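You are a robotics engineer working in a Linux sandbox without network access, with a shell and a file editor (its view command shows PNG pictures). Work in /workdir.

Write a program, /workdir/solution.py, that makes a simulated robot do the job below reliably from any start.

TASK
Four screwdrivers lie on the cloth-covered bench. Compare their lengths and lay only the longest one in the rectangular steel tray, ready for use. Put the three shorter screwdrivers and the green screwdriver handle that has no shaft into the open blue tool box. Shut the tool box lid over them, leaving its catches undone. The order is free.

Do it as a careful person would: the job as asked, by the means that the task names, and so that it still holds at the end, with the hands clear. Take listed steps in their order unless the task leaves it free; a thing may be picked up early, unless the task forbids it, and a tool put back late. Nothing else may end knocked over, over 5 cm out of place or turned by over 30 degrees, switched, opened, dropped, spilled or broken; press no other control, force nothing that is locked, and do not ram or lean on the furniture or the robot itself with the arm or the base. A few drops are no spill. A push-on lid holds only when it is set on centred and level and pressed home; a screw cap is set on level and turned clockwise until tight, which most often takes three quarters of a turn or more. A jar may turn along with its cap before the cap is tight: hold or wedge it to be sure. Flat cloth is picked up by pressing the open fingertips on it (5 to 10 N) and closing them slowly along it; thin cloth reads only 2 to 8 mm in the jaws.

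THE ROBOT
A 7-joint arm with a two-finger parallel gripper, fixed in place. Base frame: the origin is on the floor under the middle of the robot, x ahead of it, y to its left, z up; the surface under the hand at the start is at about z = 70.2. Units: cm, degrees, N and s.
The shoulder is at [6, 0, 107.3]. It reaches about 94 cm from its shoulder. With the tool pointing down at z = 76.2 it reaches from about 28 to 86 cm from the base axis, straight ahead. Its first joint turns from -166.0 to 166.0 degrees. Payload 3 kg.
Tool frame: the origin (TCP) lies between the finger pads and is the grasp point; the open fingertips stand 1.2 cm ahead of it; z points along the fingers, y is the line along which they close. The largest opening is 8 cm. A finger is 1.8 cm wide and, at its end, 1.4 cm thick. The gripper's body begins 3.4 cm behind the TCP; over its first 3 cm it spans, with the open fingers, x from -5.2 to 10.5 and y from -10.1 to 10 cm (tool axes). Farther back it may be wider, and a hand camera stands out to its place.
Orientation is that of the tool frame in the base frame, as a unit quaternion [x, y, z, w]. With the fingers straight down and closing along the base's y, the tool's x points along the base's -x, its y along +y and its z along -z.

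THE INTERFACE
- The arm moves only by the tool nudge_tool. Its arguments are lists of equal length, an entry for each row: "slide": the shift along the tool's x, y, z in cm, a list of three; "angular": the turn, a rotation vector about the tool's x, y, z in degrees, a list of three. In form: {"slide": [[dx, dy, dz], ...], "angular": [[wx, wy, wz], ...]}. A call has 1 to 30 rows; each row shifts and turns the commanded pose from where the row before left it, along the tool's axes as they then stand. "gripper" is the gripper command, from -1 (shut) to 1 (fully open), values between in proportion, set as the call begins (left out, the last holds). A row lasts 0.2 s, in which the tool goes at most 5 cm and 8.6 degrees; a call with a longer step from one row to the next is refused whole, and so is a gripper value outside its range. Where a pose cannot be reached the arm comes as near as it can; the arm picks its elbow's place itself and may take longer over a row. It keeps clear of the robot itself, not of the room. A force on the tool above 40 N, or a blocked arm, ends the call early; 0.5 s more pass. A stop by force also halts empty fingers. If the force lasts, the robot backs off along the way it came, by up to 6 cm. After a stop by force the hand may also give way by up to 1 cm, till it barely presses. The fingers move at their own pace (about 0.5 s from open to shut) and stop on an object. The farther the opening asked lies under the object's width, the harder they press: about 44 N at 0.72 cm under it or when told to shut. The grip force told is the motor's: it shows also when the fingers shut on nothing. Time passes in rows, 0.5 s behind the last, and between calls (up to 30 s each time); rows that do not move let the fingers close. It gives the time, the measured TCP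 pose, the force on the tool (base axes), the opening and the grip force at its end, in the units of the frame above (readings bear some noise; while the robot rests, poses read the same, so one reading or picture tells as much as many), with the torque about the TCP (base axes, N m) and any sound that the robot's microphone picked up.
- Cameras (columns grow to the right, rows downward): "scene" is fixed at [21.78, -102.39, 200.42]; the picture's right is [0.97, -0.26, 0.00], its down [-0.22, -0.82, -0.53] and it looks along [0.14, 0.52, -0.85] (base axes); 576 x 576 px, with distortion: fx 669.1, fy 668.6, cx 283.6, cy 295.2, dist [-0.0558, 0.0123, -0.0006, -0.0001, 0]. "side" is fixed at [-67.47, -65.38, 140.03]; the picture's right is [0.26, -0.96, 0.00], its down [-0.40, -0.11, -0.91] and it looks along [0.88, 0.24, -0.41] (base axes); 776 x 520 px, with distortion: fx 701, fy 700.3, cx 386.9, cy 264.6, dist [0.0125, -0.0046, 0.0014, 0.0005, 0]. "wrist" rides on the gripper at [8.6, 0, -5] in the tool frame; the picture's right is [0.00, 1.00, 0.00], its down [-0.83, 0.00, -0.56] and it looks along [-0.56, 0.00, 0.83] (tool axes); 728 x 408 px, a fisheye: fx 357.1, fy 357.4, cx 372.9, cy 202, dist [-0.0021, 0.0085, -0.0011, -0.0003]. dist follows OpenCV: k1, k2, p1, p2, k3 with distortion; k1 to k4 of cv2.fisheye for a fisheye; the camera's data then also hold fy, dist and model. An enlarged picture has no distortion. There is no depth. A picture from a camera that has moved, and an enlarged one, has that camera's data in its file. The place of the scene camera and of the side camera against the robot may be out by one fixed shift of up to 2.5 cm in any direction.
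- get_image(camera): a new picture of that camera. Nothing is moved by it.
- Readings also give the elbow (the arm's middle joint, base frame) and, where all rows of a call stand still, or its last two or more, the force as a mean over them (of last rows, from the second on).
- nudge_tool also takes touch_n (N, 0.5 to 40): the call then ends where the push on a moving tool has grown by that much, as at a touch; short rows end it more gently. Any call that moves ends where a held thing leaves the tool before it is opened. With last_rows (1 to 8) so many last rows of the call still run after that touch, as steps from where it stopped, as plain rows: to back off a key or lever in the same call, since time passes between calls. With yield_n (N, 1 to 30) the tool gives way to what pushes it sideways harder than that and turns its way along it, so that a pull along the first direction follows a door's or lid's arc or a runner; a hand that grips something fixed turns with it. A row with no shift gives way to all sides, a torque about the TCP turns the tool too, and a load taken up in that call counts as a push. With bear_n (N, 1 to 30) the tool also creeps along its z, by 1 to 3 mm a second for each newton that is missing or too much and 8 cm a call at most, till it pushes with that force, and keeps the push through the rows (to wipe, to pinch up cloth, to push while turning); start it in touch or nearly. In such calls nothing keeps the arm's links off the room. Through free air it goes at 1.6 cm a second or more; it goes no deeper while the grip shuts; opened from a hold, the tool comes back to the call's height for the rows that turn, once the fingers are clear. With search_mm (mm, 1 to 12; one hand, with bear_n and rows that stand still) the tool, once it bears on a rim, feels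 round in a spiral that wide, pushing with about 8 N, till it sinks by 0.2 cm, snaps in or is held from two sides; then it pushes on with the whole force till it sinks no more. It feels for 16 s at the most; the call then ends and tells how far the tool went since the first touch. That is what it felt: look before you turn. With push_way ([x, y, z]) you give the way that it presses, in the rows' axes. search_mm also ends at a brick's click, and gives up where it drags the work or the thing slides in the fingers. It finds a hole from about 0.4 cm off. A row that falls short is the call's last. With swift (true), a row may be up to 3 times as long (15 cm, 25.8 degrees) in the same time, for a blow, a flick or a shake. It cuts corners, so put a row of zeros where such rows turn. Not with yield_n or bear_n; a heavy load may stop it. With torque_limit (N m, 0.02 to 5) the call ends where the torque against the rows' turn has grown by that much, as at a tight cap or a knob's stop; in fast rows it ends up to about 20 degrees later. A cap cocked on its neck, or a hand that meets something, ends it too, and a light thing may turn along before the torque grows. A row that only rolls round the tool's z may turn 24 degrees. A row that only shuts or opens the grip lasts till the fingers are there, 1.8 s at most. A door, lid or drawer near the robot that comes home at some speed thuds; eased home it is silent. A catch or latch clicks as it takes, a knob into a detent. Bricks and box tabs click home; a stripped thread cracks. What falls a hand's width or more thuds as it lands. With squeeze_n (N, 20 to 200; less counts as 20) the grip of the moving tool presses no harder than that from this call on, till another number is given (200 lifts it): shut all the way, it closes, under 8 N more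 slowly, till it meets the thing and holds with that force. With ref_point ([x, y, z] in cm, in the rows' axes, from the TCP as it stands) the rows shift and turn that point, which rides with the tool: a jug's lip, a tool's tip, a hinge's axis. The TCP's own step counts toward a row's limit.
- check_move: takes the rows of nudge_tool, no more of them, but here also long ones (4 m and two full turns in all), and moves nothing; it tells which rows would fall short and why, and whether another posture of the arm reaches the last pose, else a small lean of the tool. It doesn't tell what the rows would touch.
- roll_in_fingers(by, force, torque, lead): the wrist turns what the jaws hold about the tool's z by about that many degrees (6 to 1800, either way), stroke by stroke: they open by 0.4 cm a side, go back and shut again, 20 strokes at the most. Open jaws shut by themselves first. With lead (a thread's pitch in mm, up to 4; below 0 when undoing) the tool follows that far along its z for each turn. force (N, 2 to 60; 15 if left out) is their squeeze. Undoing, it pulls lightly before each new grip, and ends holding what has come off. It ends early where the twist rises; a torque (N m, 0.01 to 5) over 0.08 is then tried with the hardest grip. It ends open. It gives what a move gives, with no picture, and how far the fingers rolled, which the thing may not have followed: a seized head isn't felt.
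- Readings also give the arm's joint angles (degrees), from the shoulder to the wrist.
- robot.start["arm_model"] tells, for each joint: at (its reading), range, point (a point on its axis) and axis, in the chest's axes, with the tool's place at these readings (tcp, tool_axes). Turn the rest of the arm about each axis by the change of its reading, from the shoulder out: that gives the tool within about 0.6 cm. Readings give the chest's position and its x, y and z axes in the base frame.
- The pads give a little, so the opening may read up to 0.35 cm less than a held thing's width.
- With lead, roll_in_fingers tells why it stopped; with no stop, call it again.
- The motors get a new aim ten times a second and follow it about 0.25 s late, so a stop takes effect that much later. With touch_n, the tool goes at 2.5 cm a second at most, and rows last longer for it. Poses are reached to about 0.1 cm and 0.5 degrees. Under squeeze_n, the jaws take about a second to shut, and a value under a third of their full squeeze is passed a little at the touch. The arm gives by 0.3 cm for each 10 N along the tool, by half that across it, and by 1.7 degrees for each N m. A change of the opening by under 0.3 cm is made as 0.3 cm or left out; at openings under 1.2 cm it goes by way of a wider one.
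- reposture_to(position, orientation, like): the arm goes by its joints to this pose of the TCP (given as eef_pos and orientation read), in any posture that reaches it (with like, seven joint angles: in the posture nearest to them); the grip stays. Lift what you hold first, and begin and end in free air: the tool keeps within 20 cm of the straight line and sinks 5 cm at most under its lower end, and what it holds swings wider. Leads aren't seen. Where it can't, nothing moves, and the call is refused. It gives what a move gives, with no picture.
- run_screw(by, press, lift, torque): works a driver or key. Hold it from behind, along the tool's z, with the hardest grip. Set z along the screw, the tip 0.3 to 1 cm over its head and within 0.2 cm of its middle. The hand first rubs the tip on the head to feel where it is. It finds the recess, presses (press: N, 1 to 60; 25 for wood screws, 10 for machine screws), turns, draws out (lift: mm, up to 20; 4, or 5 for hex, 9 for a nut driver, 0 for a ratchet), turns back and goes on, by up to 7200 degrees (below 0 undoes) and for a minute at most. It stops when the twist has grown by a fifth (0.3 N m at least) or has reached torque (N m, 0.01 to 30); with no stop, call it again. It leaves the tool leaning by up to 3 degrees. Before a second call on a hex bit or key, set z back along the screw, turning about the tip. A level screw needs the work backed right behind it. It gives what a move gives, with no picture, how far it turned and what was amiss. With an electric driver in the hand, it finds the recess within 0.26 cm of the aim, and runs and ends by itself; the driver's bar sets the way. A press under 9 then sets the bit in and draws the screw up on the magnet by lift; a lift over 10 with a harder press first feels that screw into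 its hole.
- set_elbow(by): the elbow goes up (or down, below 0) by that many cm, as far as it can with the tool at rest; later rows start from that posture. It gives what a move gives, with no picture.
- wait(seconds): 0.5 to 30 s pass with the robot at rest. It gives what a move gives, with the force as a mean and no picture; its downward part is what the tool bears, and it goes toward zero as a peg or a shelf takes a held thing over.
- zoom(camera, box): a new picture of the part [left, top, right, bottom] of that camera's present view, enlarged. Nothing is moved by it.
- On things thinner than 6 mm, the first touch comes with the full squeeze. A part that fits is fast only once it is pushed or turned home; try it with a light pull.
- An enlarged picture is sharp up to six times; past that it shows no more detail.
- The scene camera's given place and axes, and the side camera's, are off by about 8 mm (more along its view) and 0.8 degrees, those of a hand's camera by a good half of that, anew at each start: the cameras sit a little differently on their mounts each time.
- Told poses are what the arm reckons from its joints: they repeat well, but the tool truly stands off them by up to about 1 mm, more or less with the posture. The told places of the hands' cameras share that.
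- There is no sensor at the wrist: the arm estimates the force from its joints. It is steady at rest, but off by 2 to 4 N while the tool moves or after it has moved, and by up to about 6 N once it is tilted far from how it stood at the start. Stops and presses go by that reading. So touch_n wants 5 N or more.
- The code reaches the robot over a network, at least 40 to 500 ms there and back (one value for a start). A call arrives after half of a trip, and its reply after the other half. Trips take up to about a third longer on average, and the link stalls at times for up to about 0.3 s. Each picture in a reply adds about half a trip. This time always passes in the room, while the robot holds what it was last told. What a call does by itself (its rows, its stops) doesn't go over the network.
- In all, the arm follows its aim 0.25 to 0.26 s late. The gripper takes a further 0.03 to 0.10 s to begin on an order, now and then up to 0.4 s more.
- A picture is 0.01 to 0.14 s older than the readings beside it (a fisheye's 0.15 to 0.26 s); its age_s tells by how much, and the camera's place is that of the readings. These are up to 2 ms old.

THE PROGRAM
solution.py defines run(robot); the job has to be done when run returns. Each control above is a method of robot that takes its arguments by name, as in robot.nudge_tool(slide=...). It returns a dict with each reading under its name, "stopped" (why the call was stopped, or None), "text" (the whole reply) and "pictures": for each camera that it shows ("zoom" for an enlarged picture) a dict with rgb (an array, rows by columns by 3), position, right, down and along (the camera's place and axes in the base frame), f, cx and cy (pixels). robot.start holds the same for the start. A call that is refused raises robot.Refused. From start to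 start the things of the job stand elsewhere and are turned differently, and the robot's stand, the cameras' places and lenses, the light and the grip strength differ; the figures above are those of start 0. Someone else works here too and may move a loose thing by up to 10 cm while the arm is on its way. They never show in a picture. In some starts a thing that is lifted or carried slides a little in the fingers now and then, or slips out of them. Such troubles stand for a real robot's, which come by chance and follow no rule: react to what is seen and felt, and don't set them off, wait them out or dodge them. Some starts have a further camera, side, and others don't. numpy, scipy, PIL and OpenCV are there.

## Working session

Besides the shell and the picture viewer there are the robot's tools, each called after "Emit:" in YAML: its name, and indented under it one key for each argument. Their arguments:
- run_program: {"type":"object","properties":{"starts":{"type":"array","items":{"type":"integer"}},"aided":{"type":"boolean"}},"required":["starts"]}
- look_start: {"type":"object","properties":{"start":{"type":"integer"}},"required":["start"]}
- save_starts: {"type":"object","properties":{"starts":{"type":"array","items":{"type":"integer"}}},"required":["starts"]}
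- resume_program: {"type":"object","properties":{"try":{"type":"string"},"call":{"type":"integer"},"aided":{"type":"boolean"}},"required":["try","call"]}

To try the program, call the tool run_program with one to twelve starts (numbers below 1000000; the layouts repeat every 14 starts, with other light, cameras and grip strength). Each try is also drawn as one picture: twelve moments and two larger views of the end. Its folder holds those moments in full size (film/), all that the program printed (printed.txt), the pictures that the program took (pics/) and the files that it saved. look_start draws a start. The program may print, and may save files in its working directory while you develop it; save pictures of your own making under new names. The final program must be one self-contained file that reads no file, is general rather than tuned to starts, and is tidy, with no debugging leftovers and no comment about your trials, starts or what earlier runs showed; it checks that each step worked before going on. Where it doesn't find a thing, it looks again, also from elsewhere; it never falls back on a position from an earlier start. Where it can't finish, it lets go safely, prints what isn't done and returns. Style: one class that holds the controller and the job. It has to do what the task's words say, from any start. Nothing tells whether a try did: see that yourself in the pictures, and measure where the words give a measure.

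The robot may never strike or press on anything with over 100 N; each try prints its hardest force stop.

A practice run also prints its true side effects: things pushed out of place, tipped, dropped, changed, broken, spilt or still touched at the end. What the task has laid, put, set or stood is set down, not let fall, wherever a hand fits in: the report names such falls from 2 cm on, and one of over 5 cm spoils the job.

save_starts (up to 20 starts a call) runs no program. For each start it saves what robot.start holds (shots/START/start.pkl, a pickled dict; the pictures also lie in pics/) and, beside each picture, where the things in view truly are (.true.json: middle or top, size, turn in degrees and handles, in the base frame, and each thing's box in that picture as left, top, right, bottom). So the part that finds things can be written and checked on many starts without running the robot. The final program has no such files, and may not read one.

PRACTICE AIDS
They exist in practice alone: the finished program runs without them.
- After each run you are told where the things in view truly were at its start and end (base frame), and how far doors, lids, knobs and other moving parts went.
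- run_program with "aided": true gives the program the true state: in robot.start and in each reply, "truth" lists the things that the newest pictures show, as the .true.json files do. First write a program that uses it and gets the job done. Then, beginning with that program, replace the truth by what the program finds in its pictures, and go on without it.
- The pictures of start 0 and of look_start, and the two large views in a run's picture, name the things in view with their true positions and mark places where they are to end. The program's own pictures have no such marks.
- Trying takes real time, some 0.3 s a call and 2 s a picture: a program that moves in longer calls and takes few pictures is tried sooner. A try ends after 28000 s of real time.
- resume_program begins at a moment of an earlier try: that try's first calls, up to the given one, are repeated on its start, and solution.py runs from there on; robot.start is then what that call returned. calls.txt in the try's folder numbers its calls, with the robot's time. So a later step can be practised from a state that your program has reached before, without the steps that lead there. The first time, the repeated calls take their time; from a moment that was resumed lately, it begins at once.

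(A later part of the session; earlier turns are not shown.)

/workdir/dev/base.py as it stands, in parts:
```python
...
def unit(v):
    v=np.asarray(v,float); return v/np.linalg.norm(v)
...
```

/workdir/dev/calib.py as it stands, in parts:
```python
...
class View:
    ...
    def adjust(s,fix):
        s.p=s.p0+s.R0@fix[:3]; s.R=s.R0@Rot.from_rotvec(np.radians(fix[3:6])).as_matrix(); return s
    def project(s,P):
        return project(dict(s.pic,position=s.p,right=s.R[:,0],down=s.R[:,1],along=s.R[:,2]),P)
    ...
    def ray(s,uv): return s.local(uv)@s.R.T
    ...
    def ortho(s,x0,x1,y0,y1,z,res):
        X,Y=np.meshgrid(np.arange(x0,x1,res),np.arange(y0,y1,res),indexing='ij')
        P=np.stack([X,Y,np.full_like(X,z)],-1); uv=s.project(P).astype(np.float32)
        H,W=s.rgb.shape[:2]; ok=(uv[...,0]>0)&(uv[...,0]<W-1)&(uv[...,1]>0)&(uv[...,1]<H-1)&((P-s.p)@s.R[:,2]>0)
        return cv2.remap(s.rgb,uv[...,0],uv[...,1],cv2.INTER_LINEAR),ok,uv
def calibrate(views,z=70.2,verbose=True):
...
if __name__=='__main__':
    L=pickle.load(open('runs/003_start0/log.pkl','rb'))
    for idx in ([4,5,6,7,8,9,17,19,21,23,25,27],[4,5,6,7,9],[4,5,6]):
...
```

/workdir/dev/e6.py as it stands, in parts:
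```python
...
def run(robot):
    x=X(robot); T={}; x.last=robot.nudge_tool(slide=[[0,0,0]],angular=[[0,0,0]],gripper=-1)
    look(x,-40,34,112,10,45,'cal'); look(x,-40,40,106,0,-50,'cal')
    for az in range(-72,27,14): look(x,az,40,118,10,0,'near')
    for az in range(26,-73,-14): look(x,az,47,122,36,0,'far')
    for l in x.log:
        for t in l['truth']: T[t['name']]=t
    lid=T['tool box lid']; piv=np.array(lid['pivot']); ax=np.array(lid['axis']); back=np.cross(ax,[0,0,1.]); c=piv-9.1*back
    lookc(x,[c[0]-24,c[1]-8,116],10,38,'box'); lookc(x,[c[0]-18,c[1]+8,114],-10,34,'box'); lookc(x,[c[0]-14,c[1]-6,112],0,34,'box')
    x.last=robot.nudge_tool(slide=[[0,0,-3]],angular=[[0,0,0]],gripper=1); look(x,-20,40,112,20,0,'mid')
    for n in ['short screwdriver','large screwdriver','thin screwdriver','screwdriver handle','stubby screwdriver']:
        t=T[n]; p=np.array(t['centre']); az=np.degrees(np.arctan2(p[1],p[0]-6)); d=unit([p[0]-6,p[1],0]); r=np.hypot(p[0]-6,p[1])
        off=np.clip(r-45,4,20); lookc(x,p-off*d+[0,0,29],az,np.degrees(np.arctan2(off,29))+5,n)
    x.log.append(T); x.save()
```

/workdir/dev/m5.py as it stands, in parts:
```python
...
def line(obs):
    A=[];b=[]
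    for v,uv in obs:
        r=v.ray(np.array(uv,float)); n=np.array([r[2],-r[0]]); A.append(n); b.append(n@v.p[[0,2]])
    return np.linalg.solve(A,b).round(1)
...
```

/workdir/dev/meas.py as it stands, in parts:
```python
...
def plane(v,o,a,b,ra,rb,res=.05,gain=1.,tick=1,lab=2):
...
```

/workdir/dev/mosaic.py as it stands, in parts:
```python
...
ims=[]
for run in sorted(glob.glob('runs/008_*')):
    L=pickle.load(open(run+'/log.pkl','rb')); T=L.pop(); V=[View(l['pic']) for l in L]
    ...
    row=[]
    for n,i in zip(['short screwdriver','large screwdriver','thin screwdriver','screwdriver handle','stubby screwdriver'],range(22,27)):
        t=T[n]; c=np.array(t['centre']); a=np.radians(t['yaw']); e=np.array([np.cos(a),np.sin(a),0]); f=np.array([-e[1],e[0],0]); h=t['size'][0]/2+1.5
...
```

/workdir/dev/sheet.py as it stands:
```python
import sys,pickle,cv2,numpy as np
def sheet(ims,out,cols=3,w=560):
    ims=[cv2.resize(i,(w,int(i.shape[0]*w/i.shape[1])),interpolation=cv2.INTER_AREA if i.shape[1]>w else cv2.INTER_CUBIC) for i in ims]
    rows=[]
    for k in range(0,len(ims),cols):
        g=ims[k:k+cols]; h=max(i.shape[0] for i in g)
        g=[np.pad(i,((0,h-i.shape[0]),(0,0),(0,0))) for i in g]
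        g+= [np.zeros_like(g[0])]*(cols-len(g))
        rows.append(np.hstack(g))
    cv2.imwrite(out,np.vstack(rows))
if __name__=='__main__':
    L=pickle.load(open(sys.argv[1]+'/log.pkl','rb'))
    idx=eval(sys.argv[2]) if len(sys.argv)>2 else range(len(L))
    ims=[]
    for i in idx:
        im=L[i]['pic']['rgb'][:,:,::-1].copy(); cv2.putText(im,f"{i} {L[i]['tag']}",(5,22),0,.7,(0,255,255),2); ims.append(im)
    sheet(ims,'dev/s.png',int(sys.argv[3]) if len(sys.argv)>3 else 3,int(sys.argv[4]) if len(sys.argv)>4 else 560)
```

View /workdir/dev/s.png

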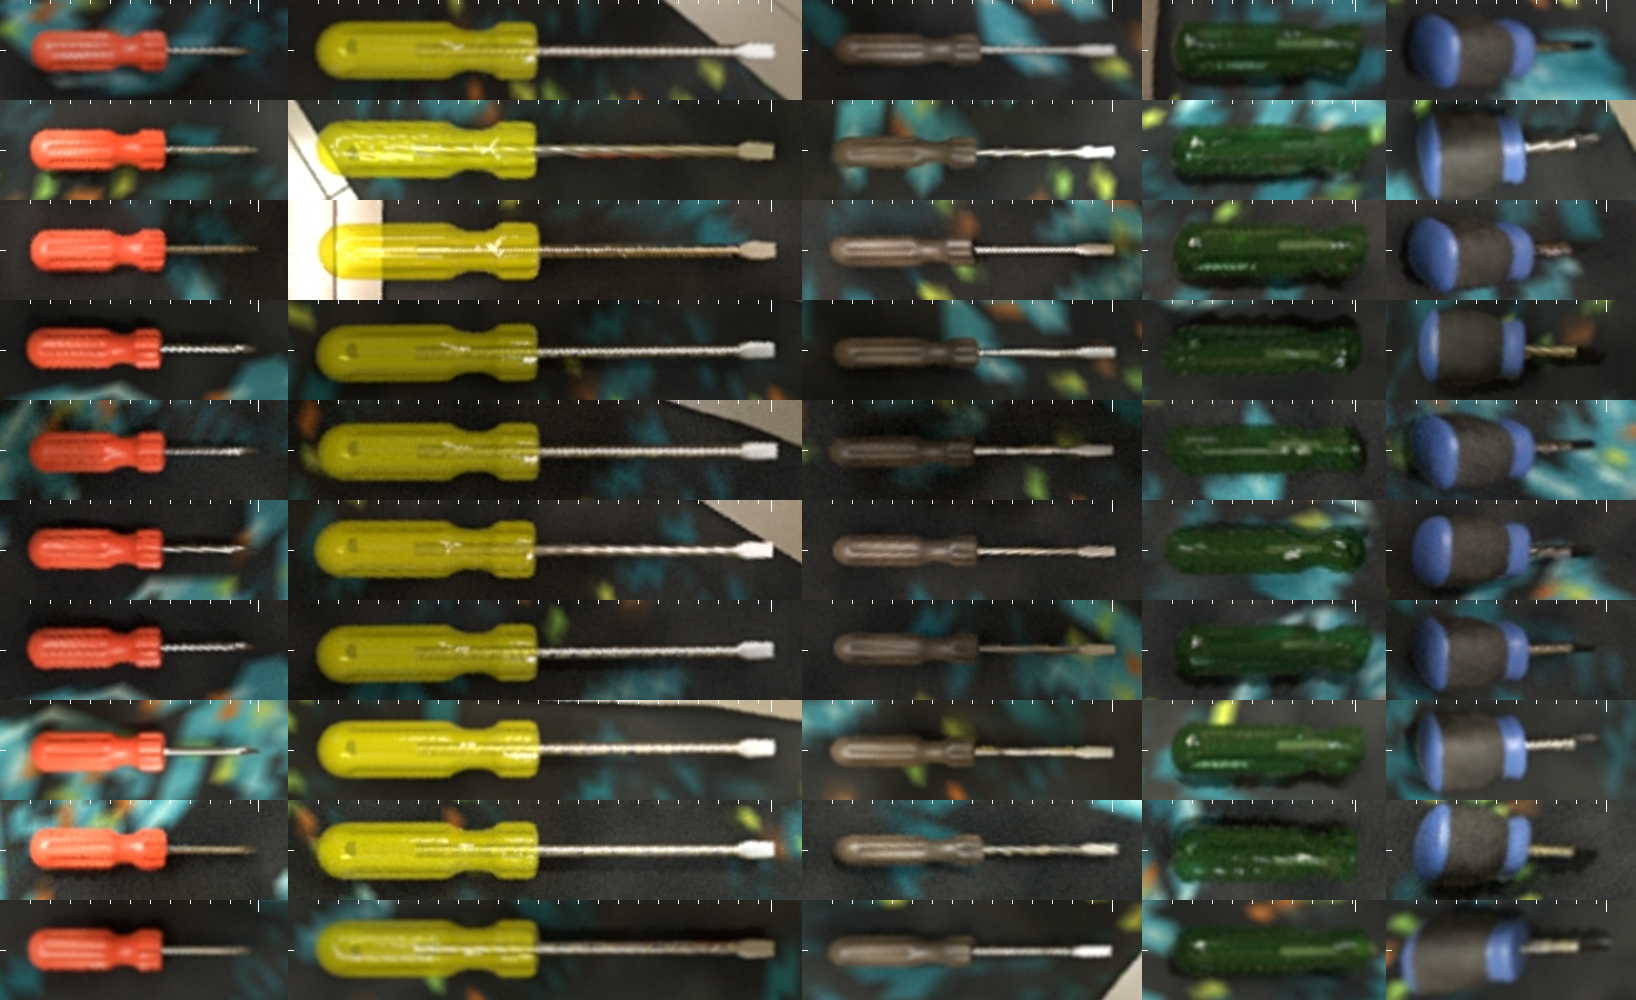

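```bash
cd /workdir
cat > dev/colors.py <<'E'
from calib import *
import glob
S={'short screwdriver':[(1,6.2,.6)],'large screwdriver':[(1,10.5,.8)],'thin screwdriver':[(.8,6.8,.45)],'screwdriver handle':[(1,8.5,.7)],'stubby screwdriver':[(.3,.9,.8),(4.5,5.1,.8)]}
canvas=np.full((900,1100,3),255,np.uint8); col={'short screwdriver':(0,0,255),'large screwdriver':(0,200,220),'thin screwdriver':(20,70,140),'screwdriver handle':(0,160,0),'stubby screwdriver':(255,0,0),'bg':(170,170,170),'lid':(255,0,255)}
def chroma(c,w): 
    l=np.log(c/w+10.); return np.stack([l[...,0]-l[...,1],l[...,2]-l[...,1]],-1)
pts={k:[] for k in col}
for run in sorted(glob.glob('runs/008_*')):
    L=pickle.load(open(run+'/log.pkl','rb')); T=L.pop(); V=[View(l['pic']) for l in L]
    fix=calibrate([V[i] for i in (0,1,3,5,7,14)],verbose=False); [v.adjust(fix) for v in V]
    ws=[]
    for i in (3,4,5,6):
        im,ok,_=V[i].ortho(28,55,-70,-10,70.2,.3); c=im[ok].astype(float); sat=np.ptp(np.log(c+10),axis=1); m=np.median(c[sat<np.percentile(sat,60)],0); ws.append(m)
    w=np.mean(ws,0); print(run,np.round(ws).tolist(),end=' '); w=w/w.mean()
    pts['bg'].append(chroma(cv2.blur(im,(3,3))[ok].astype(float),w)[::20])
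    for n,i0 in zip(S,range(22,27)):
        t=T[n]; c=np.array(t['centre']); a=np.radians(t['yaw']); e=np.array([np.cos(a),np.sin(a),0]); f=np.array([-e[1],e[0],0]); c=c-e*t['size'][0]/2
        best=sorted(range(2,10),key=lambda i:np.linalg.norm(V[i].p-c))[:2]; meds=[]
        for i in best+[i0]:
            for s0,s1,r in S[n]:
                A,B=np.meshgrid(np.arange(s0,s1,.2),np.arange(-r,r+.01,.2)); uv=V[i].project(c+A[...,None]*e+B[...,None]*f).astype(np.float32)
                if uv[...,1].min()<0: continue
                ch=chroma(cv2.remap(cv2.blur(V[i].rgb,(3,3)),uv[...,0],uv[...,1],1).astype(float),w).reshape(-1,2); pts[n].append(ch[::3]); meds.append(np.median(ch,0))
        print(np.mean(meds,0).round(2),end=' ')
    t=T['tool box lid']; u=V[19].project(np.array(t['centre'])).astype(int); ch=chroma(V[19].rgb[u[1]-25:u[1]+25,u[0]-90:u[0]+90].astype(float),w).reshape(-1,2); pts['lid'].append(ch[::60]); print(np.median(ch,0).round(2))
for k in ['bg','lid']+list(S):
    for p in np.vstack(pts[k]): cv2.circle(canvas,(int(500+300*p[0]),int(350-300*p[1])),1,col[k],-1)
for g in np.arange(-1.5,2,.5): cv2.putText(canvas,str(g),(int(500+300*g),890),0,.5,(0,0,0)); cv2.putText(canvas,str(g),(0,int(350-300*g)),0,.5,(0,0,0))
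cv2.line(canvas,(500,0),(500,900),0); cv2.line(canvas,(0,350),(1100,350),0); cv2.imwrite('dev/s.png',canvas)
E
python3 dev/colors.py
```

```text
runs/008_start43 [[39.0, 40.0, 39.0], [41.0, 42.0, 41.0], [40.0, 40.0, 39.0], [37.0, 38.0, 37.0]] [ 0.73 -0.22] [ 0.08 -1.41] [ 0.13 -0.09] [-0.34 -0.48] [-0.05  0.16] [-0.45  0.59]
runs/008_start44 [[54.0, 58.0, 55.0], [55.0, 57.0, 55.0], [48.0, 50.0, 47.0], [41.0, 43.0, 41.0]] [ 0.74 -0.28] [ 0.08 -1.51] [ 0.13 -0.11] [-0.27 -0.36] [-0.08  0.19] [-0.37  0.55]
runs/008_start45 [[49.0, 49.0, 46.0], [51.0, 50.0, 47.0], [52.0, 51.0, 48.0], [40.0, 40.0, 37.0]] [ 0.81 -0.31] [ 0.09 -1.54] [ 0.12 -0.08] [-0.33 -0.55] [-0.06  0.16] [-0.45  0.59]
runs/008_start47 [[32.0, 33.0, 30.0], [33.0, 35.0, 32.0], [34.0, 35.0, 32.0], [34.0, 36.0, 33.0]] [ 0.87 -0.27] [ 0.1  -1.44] [ 0.15 -0.09] [-0.17 -0.36] [-0.16  0.41] [-0.39  0.59]
runs/008_start48 [[42.0, 44.0, 41.0], [42.0, 43.0, 41.0], [42.0, 43.0, 41.0], [41.0, 41.0, 39.0]] [ 0.89 -0.32] [ 0.09 -1.28] [ 0.15 -0.11] [-0.18 -0.37] [-0.04  0.15] [-0.43  0.58]
runs/008_start49 [[38.0, 39.0, 36.0], [43.0, 43.0, 40.0], [44.0, 43.0, 41.0], [41.0, 41.0, 38.0]] [ 0.86 -0.27] [ 0.09 -1.41] [ 0.14 -0.09] [-0.21 -0.4 ] [-0.18  0.4 ] [-0.4  0.6]
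runs/008_start50 [[42.0, 43.0, 41.0], [36.0, 36.0, 35.0], [40.0, 41.0, 39.0], [41.0, 42.0, 40.0]] [ 0.82 -0.26] [ 0.08 -1.33] [ 0.15 -0.12] [-0.22 -0.37] [-0.16  0.36] [-0.39  0.58]
runs/008_start51 [[58.0, 61.0, 56.0], [60.0, 61.0, 56.0], [49.0, 50.0, 46.0], [41.0, 42.0, 38.0]] [ 0.78 -0.26] [ 0.09 -1.52] [ 0.16 -0.13] [-0.33 -0.5 ] [-0.15  0.35] [-0.17  0.41]
runs/008_start52 [[59.0, 61.0, 57.0], [51.0, 53.0, 49.0], [54.0, 55.0, 51.0], [43.0, 44.0, 41.0]] [ 0.67 -0.26] [ 0.07 -1.28] [ 0.12 -0.09] [-0.32 -0.47] [-0.15  0.31] [-0.45  0.58]
runs/008_start54 [[43.0, 45.0, 41.0], [42.0, 43.0, 40.0], [41.0, 42.0, 38.0], [43.0, 43.0, 40.0]] [ 0.82 -0.28] [ 0.08 -1.3 ] [ 0.13 -0.09] [-0.31 -0.53] [-0.04  0.12] [-0.3   0.52]
```

View /workdir/dev/s.png

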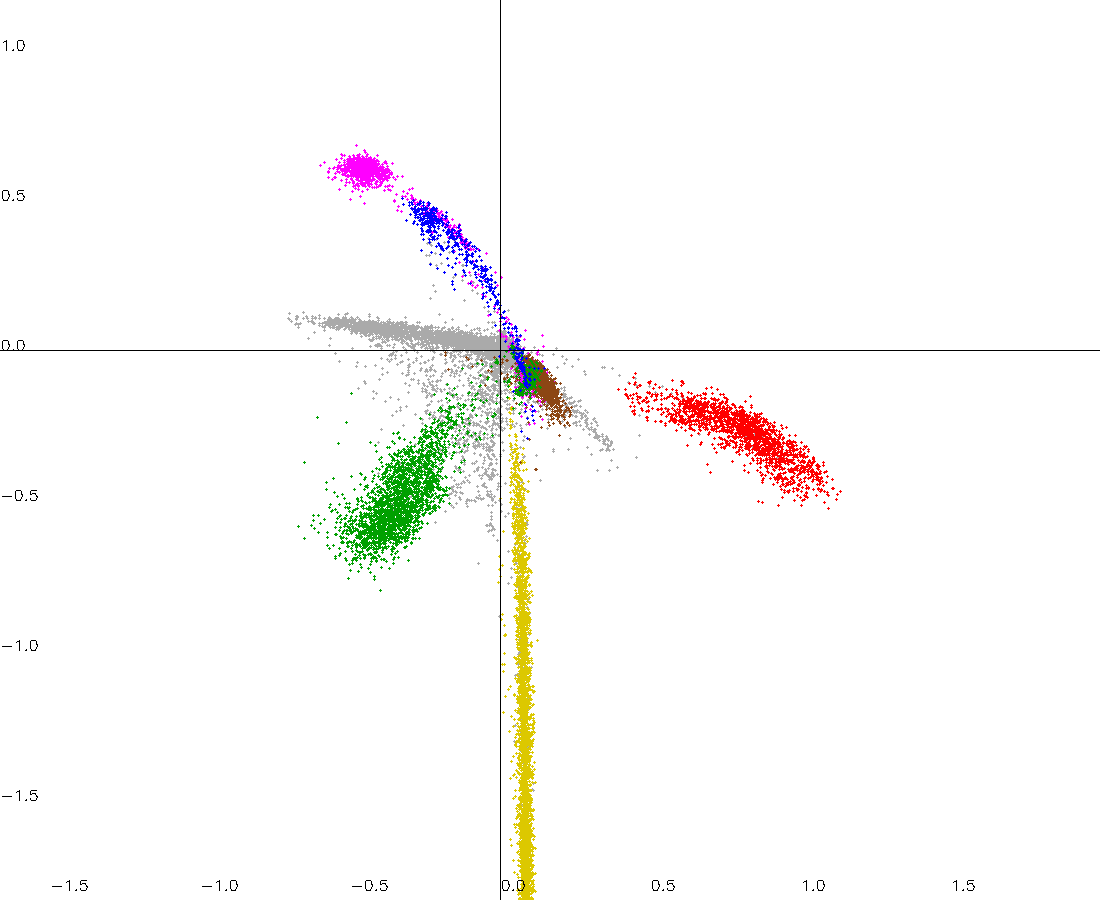

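```bash
cd /workdir
cat > dev/m7.py <<'E'
from calib import *
from meas import plane
from sheet import sheet
import glob
D=[]
for run in sorted(glob.glob('runs/008_*')):
    L=pickle.load(open(run+'/log.pkl','rb')); T=L.pop(); V=[View(l['pic']) for l in L]
    fix=calibrate([V[i] for i in (0,1,3,5,7,14,22)],verbose=False); [v.adjust(fix) for v in V]; D.append((V,T))
ims=[]
V,T=D[0]; t=T['tool tray']; a=np.radians(t['yaw']); e=np.array([np.cos(a),np.sin(a),0]); f=np.array([-e[1],e[0],0])
for i in (4,14,21): ims.append(plane(V[i],t['top'][:2]+[73.0],e,f,(-15,15),(-10,10),.05,1.2))
V,T=D[7]; t=T['tool box lid']; piv=np.array(t['pivot']); ax=np.array(t['axis']); back=np.cross(ax,[0,0,1.]); a=np.radians(t['now']); u=-np.cos(a)*back+np.sin(a)*np.array([0,0,1]); n=np.sin(a)*back+np.cos(a)*np.array([0,0,1])
for i in (11,13,21): ims.append(plane(V[i],piv+8.3*n,ax,-u,(-21,21),(-24,4),.07,1.2))
sheet(ims,'dev/s.png',3,600)
# lid outline fit
def model(s):
    n0,u0,u1,hw,r,n1,ins,n2,ins2=s; t=np.radians(np.arange(0,91,30)); P=[]
    for n,d in ((n0,0),(n1,ins),(n2,ins2)):
        for su in (-1,1):
            for sw in (-1,1):
                P.append(np.c_[(u0+u1)/2+su*((u1-u0)/2-d-r+r*np.cos(t)),sw*(hw-d-r+r*np.sin(t)),np.full(4,n)])
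    return np.vstack(P)
obs=[]
for V,T in D:
    t=T['tool box lid']; piv=np.array(t['pivot']); ax=unit(t['axis']); back=np.cross(ax,[0,0,1.]); a=np.radians(t['now']); u=-np.cos(a)*back+np.sin(a)*np.array([0,0,1]); n=np.sin(a)*back+np.cos(a)*np.array([0,0,1])
    for i in (10,11,12,13,18,19,20):
        v=V[i]; l=np.log(cv2.GaussianBlur(v.rgb,(0,0),.8)/np.array([1,1.02,.97])+10); m=((l[...,2]-l[...,1]>.25)&(l[...,2]-l[...,0]>.4)).astype(np.uint8)
        c=max(cv2.findContours(m,cv2.RETR_EXTERNAL,cv2.CHAIN_APPROX_NONE)[0],key=cv2.contourArea)[::6,0].astype(float)
        c=c[(c[:,1]<400)&(c[:,1]>4)&~((c[:,1]>300)&(abs(c[:,0]-373)<120))]
        z=unit(piv+9*u-v.p); x=unit(np.cross(z,[0,0,1])); B=np.array([x,np.cross(z,x),z]).T; r=v.ray(c)@B
        obs.append((np.array([u,ax,n])@B,(piv-v.p)@B,r[:,:2]/r[:,2:],np.linalg.norm(piv+9*u-v.p)))
def res(s):
    M=model(s); out=[]
    for A,o,p,d in obs:
        Q=M@A+o; Q=Q[:,:2]/Q[:,2:]; h=Q[cv2.convexHull(Q.astype(np.float32),returnPoints=False)[:,0]]; e=np.roll(h,-1,0)-h; nn=np.c_[e[:,1],-e[:,0]]/np.linalg.norm(e,axis=1)[:,None]
        out.append((p@nn.T-(h*nn).sum(1)).max(1)*d)
    return np.concatenate(out)
s=np.array([0,.3,18,17.9,1.3,4,.3,4.7,1.]); print(np.median(abs(res(s))))
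s=least_squares(res,s,loss='cauchy',f_scale=.15).x; print(s.round(2),np.median(abs(res(s))))
E
python3 dev/m7.py
```

```text
0.16152901291520547
[ 0.04  0.14 17.89 17.88  1.    3.31  0.53  5.19  1.05] 0.12834222234349538
```

View /workdir/dev/s.png

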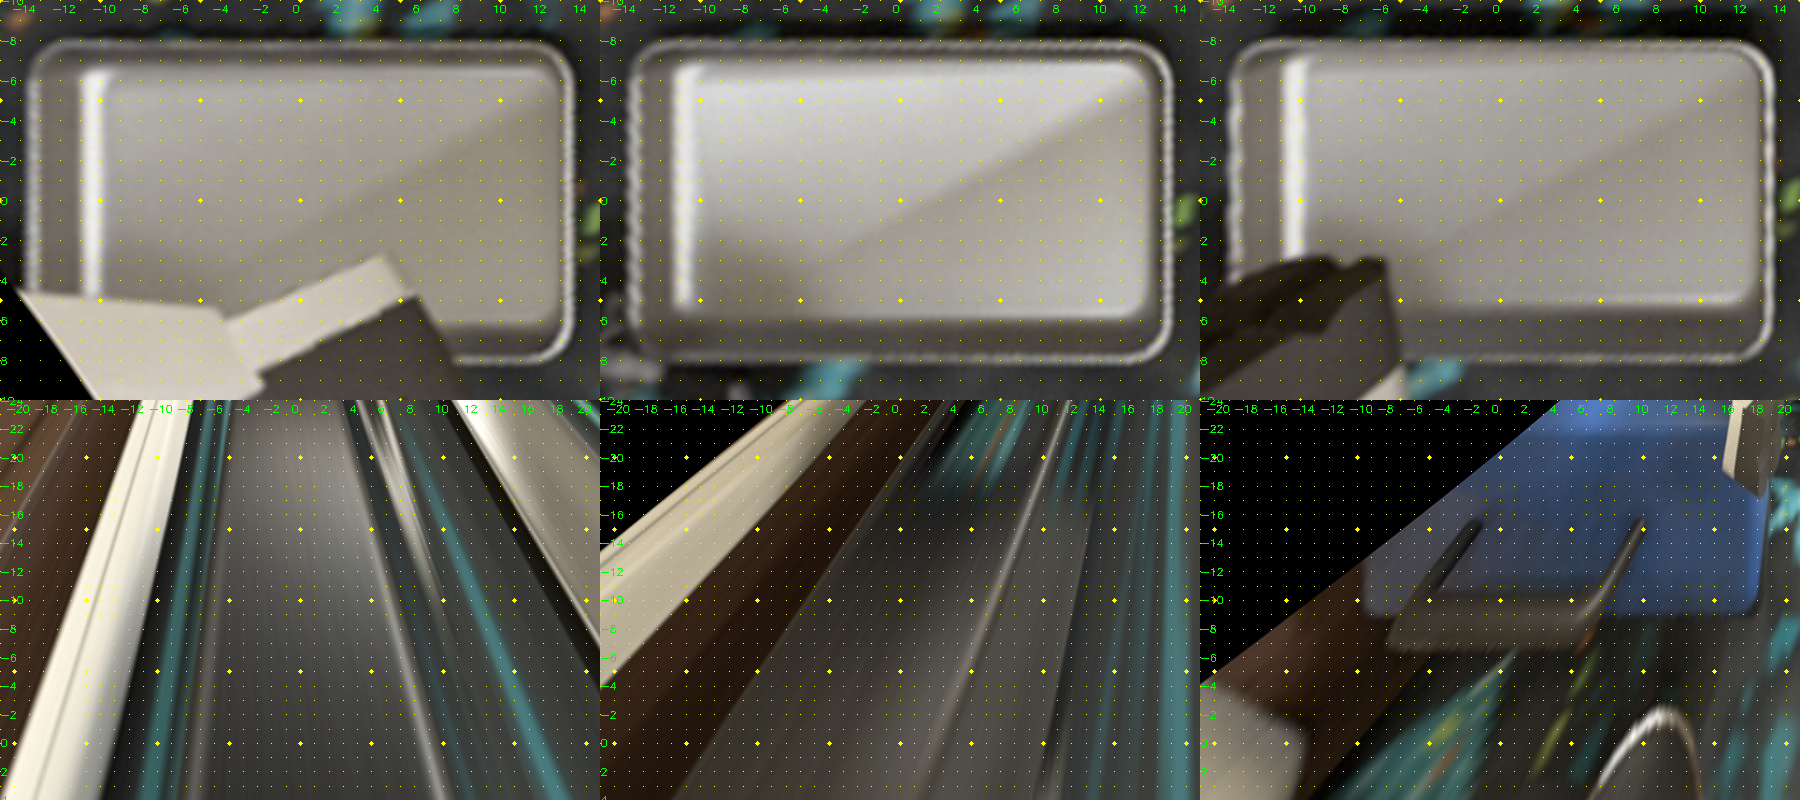

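```bash
cd /workdir && ls . dev runs && cat dev/base.py
```

```text
.:
dev
pics
runs
shots
solution.py
start0

dev:
base.py
calib.py
colors.py
e1.py
e2.py
e3.py
e4.py
e5.py
e6.py
m2.png
m3.png
m4.py
m5.py
m6.py
m7.py
m_scene_0.png
m_scene_12.png
m_scene_6.png
meas.py
montage.py
montage2.py
mosaic.py
s.png
s1.png
s2.png
sheet.py
stereo.py
truths.py

runs:
002_start0
003_start0
004_start0
005_start0
006_start0
007_start28
007_start37
008_start43
008_start44
008_start45
008_start47
008_start48
008_start49
008_start50
008_start51
008_start52
008_start54
import time, pickle
import numpy as np, cv2
from scipy.spatial.transform import Rotation as Rot

def unit(v):
    v=np.asarray(v,float); return v/np.linalg.norm(v)
def down(yaw=0., tilt=0.):
    """tool frame; camera side (tool +x) toward azimuth yaw+180; tilt>0 swings the fingers toward azimuth yaw"""
    R0=np.array([[-1,0,0],[0,1,0],[0,0,-1.]])
    return Rot.from_euler('z',yaw,degrees=True).as_matrix()@Rot.from_euler('y',-tilt,degrees=True).as_matrix()@R0
def project(cam,P):
    P=np.asarray(P,float)-cam['position']
    x,y,z=P@cam['right'],P@cam['down'],P@cam['along']
    fy=cam.get('fy',cam['f']); d=cam.get('dist',None)
    if cam.get('model')=='fisheye':
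        r=np.hypot(x,y)+1e-12; t=np.arctan2(r,z); t2=t*t
        s=t*(1+t2*(d[0]+t2*(d[1]+t2*(d[2]+t2*d[3]))))/r
        a,b=x*s,y*s
    else:
        a,b=x/z,y/z
        if d is not None:
            r2=a*a+b*b; k=1+r2*(d[0]+r2*(d[1]+r2*d[4]))
            a,b=a*k+2*d[2]*a*b+d[3]*(r2+2*a*a),b*k+d[2]*(r2+2*b*b)+2*d[3]*a*b
    return np.stack([cam['cx']+cam['f']*a,cam['cy']+fy*b],-1)
class X:
    def __init__(s,robot):
        s.r=robot; s.last=robot.start; s.log=[]
    @property
    def p(s): return np.array(s.last['eef_pos'],float)
    @property
    def R(s): return Rot.from_quat(s.last['orientation']).as_matrix()
    def note(s,tag,r):
        s.last=r if 'eef_pos' in r else s.last
        print(tag,{k:r.get(k) for k in ['t','eef_pos','orientation','force','gripper_width','joint angles','stopped']},list(r.get('pictures',{})))
        return r
    def rows(s,way,step=4.,ang=7.):
        p,R=s.p,s.R; sl=[];an=[]
        for p1,R1 in way:
            p1=np.array(p1,float)
            rv=Rot.from_matrix(R.T@R1).as_rotvec()
            n=int(max(1,np.ceil(np.linalg.norm(p1-p)/step),np.ceil(np.degrees(np.linalg.norm(rv))/ang)))
            d=(p1-p)/n
            for i in range(n):
                sl.append((R.T@d).tolist()); an.append(np.degrees(rv/n).tolist())
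                R=R@Rot.from_rotvec(rv/n).as_matrix()
            p=p1
        return sl,an
    def go(s,p,R=None,step=4.,ang=7.,**kw):
        return s.path([(p,s.R if R is None else R)],step,ang,**kw)
    def path(s,way,step=4.,ang=7.,**kw):
        sl,an=s.rows(way,step,ang)
        for i in range(0,len(sl),30):
            r=s.note('go',s.r.nudge_tool(slide=sl[i:i+30],angular=an[i:i+30],**kw))
            if r['stopped']: print(r['text']); break
        return r
    def pic(s,cam='wrist',tag=''):
        r=s.r.get_image(camera=cam); c=r['pictures'][cam]
        s.log.append(dict(tag=tag,cam=cam,pic=c,p=s.p,R=s.R,q=s.last['joint angles'],truth=r.get('truth'))); return c
    def zoom(s,cam,box,tag=''):
        r=s.r.zoom(camera=cam,box=[int(b) for b in box]); c=r['pictures']['zoom']
        s.log.append(dict(tag=tag,cam=cam+'_zoom',pic=c,p=s.p,R=s.R,q=s.last['joint angles'],truth=r.get('truth'))); return c
    def zoom_at(s,cam,P,half,tag=''):
        c=s.r.start['pictures'][cam]; u=project(c,P); h=half*c['f']/np.linalg.norm(np.array(P)-c['position'])
        H,W=c['rgb'].shape[:2]
        return s.zoom(cam,[max(0,u[0]-h),max(0,u[1]-h),min(W,u[0]+h),min(H,u[1]+h)],tag)
    def save(s): pickle.dump(s.log,open('log.pkl','wb'))
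def thing(r,name):
    for t in r['truth']:
        if t['name']==name: return t
def rotm(axis,ang):
    K=np.array([[0,-axis[2],axis[1]],[axis[2],0,-axis[0]],[-axis[1],axis[0],0]])
    s,c=np.sin(ang)[...,None,None],np.cos(ang)[...,None,None]
    return np.eye(3)+s*K+(1-c)*(K@K)
class Kin:
    def __init__(s,start):
        m=start['arm_model']; C=np.array(start['chest axes']).T; c=np.array(start['chest position'])
        s.at=np.array(m['at']); s.lo,s.hi=np.array(m['range']).T
        s.pt=np.array(m['point'])@C.T+c; s.ax=np.array([unit(a) for a in m['axis']])@C.T
        s.tcp=C@m['tcp']+c; s.R0=Rot.from_matrix(C@np.array(m['tool_axes']).T).as_matrix()
    def fk(s,q):
        q=np.atleast_2d(q); n=len(q); R=np.tile(np.eye(3),(n,1,1)); t=np.zeros((n,3)); P=[];A=[];F=[]
        for j in range(7):
            P.append(R@s.pt[j]+t); A.append(R@s.ax[j])
            R=R@rotm(s.ax[j],np.radians(q[:,j]-s.at[j])); t=P[-1]-R@s.pt[j]
        return R@s.tcp+t,R@s.R0,np.stack(P,1),np.stack(A,1)
    def ik(s,p,R,q3=0.,seed=None,it=60):
        p=np.array(p,float); az=np.degrees(np.arctan2(p[1],p[0]-6))
        yaw=np.degrees(np.arctan2(-R[0,1],R[1,1])); j7=(az-yaw+215)%360-215
        q=np.array([az,25,q3,100,0,55,j7]) if seed is None else np.array(seed,float)
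        q[2]=q3
        for i in range(it):
            p0,R0,P,A=s.fk(q); e=np.r_[p-p0[0],20*Rot.from_matrix(R@R0[0].T).as_rotvec()]
            J=np.vstack([np.cross(A[0],p0[0]-P[0]).T,20*A[0].T]); J[:,2]=0
            dq=np.degrees(J.T@np.linalg.solve(J@J.T+1.0*np.eye(6),e)); dq*=min(1,15/np.abs(dq).max())
            q=np.clip(q+dq,s.lo+1,s.hi-1)
        return q,np.linalg.norm(e)
def jump(x,p,R,q3=0.):
    q,e=Kin(x.r.start).ik(p,R,q3); print('ik',q.round(1),round(e,2))
    try: return x.note('jump',x.r.reposture_to(position=[float(v) for v in p],orientation=Rot.from_matrix(R).as_quat().tolist(),like=q.tolist()))
    except x.r.Refused as ex: print('refused',ex)
def jq(x,q):
    p,R,P,A=Kin(x.r.start).fk(np.array(q,float))
    try: x.note('jq',x.r.reposture_to(position=p[0].tolist(),orientation=Rot.from_matrix(R[0]).as_quat().tolist(),like=list(map(float,q))))
    except x.r.Refused as ex: print('refused',ex)
    x.r.wait(seconds=.5)
    return P[0]
```

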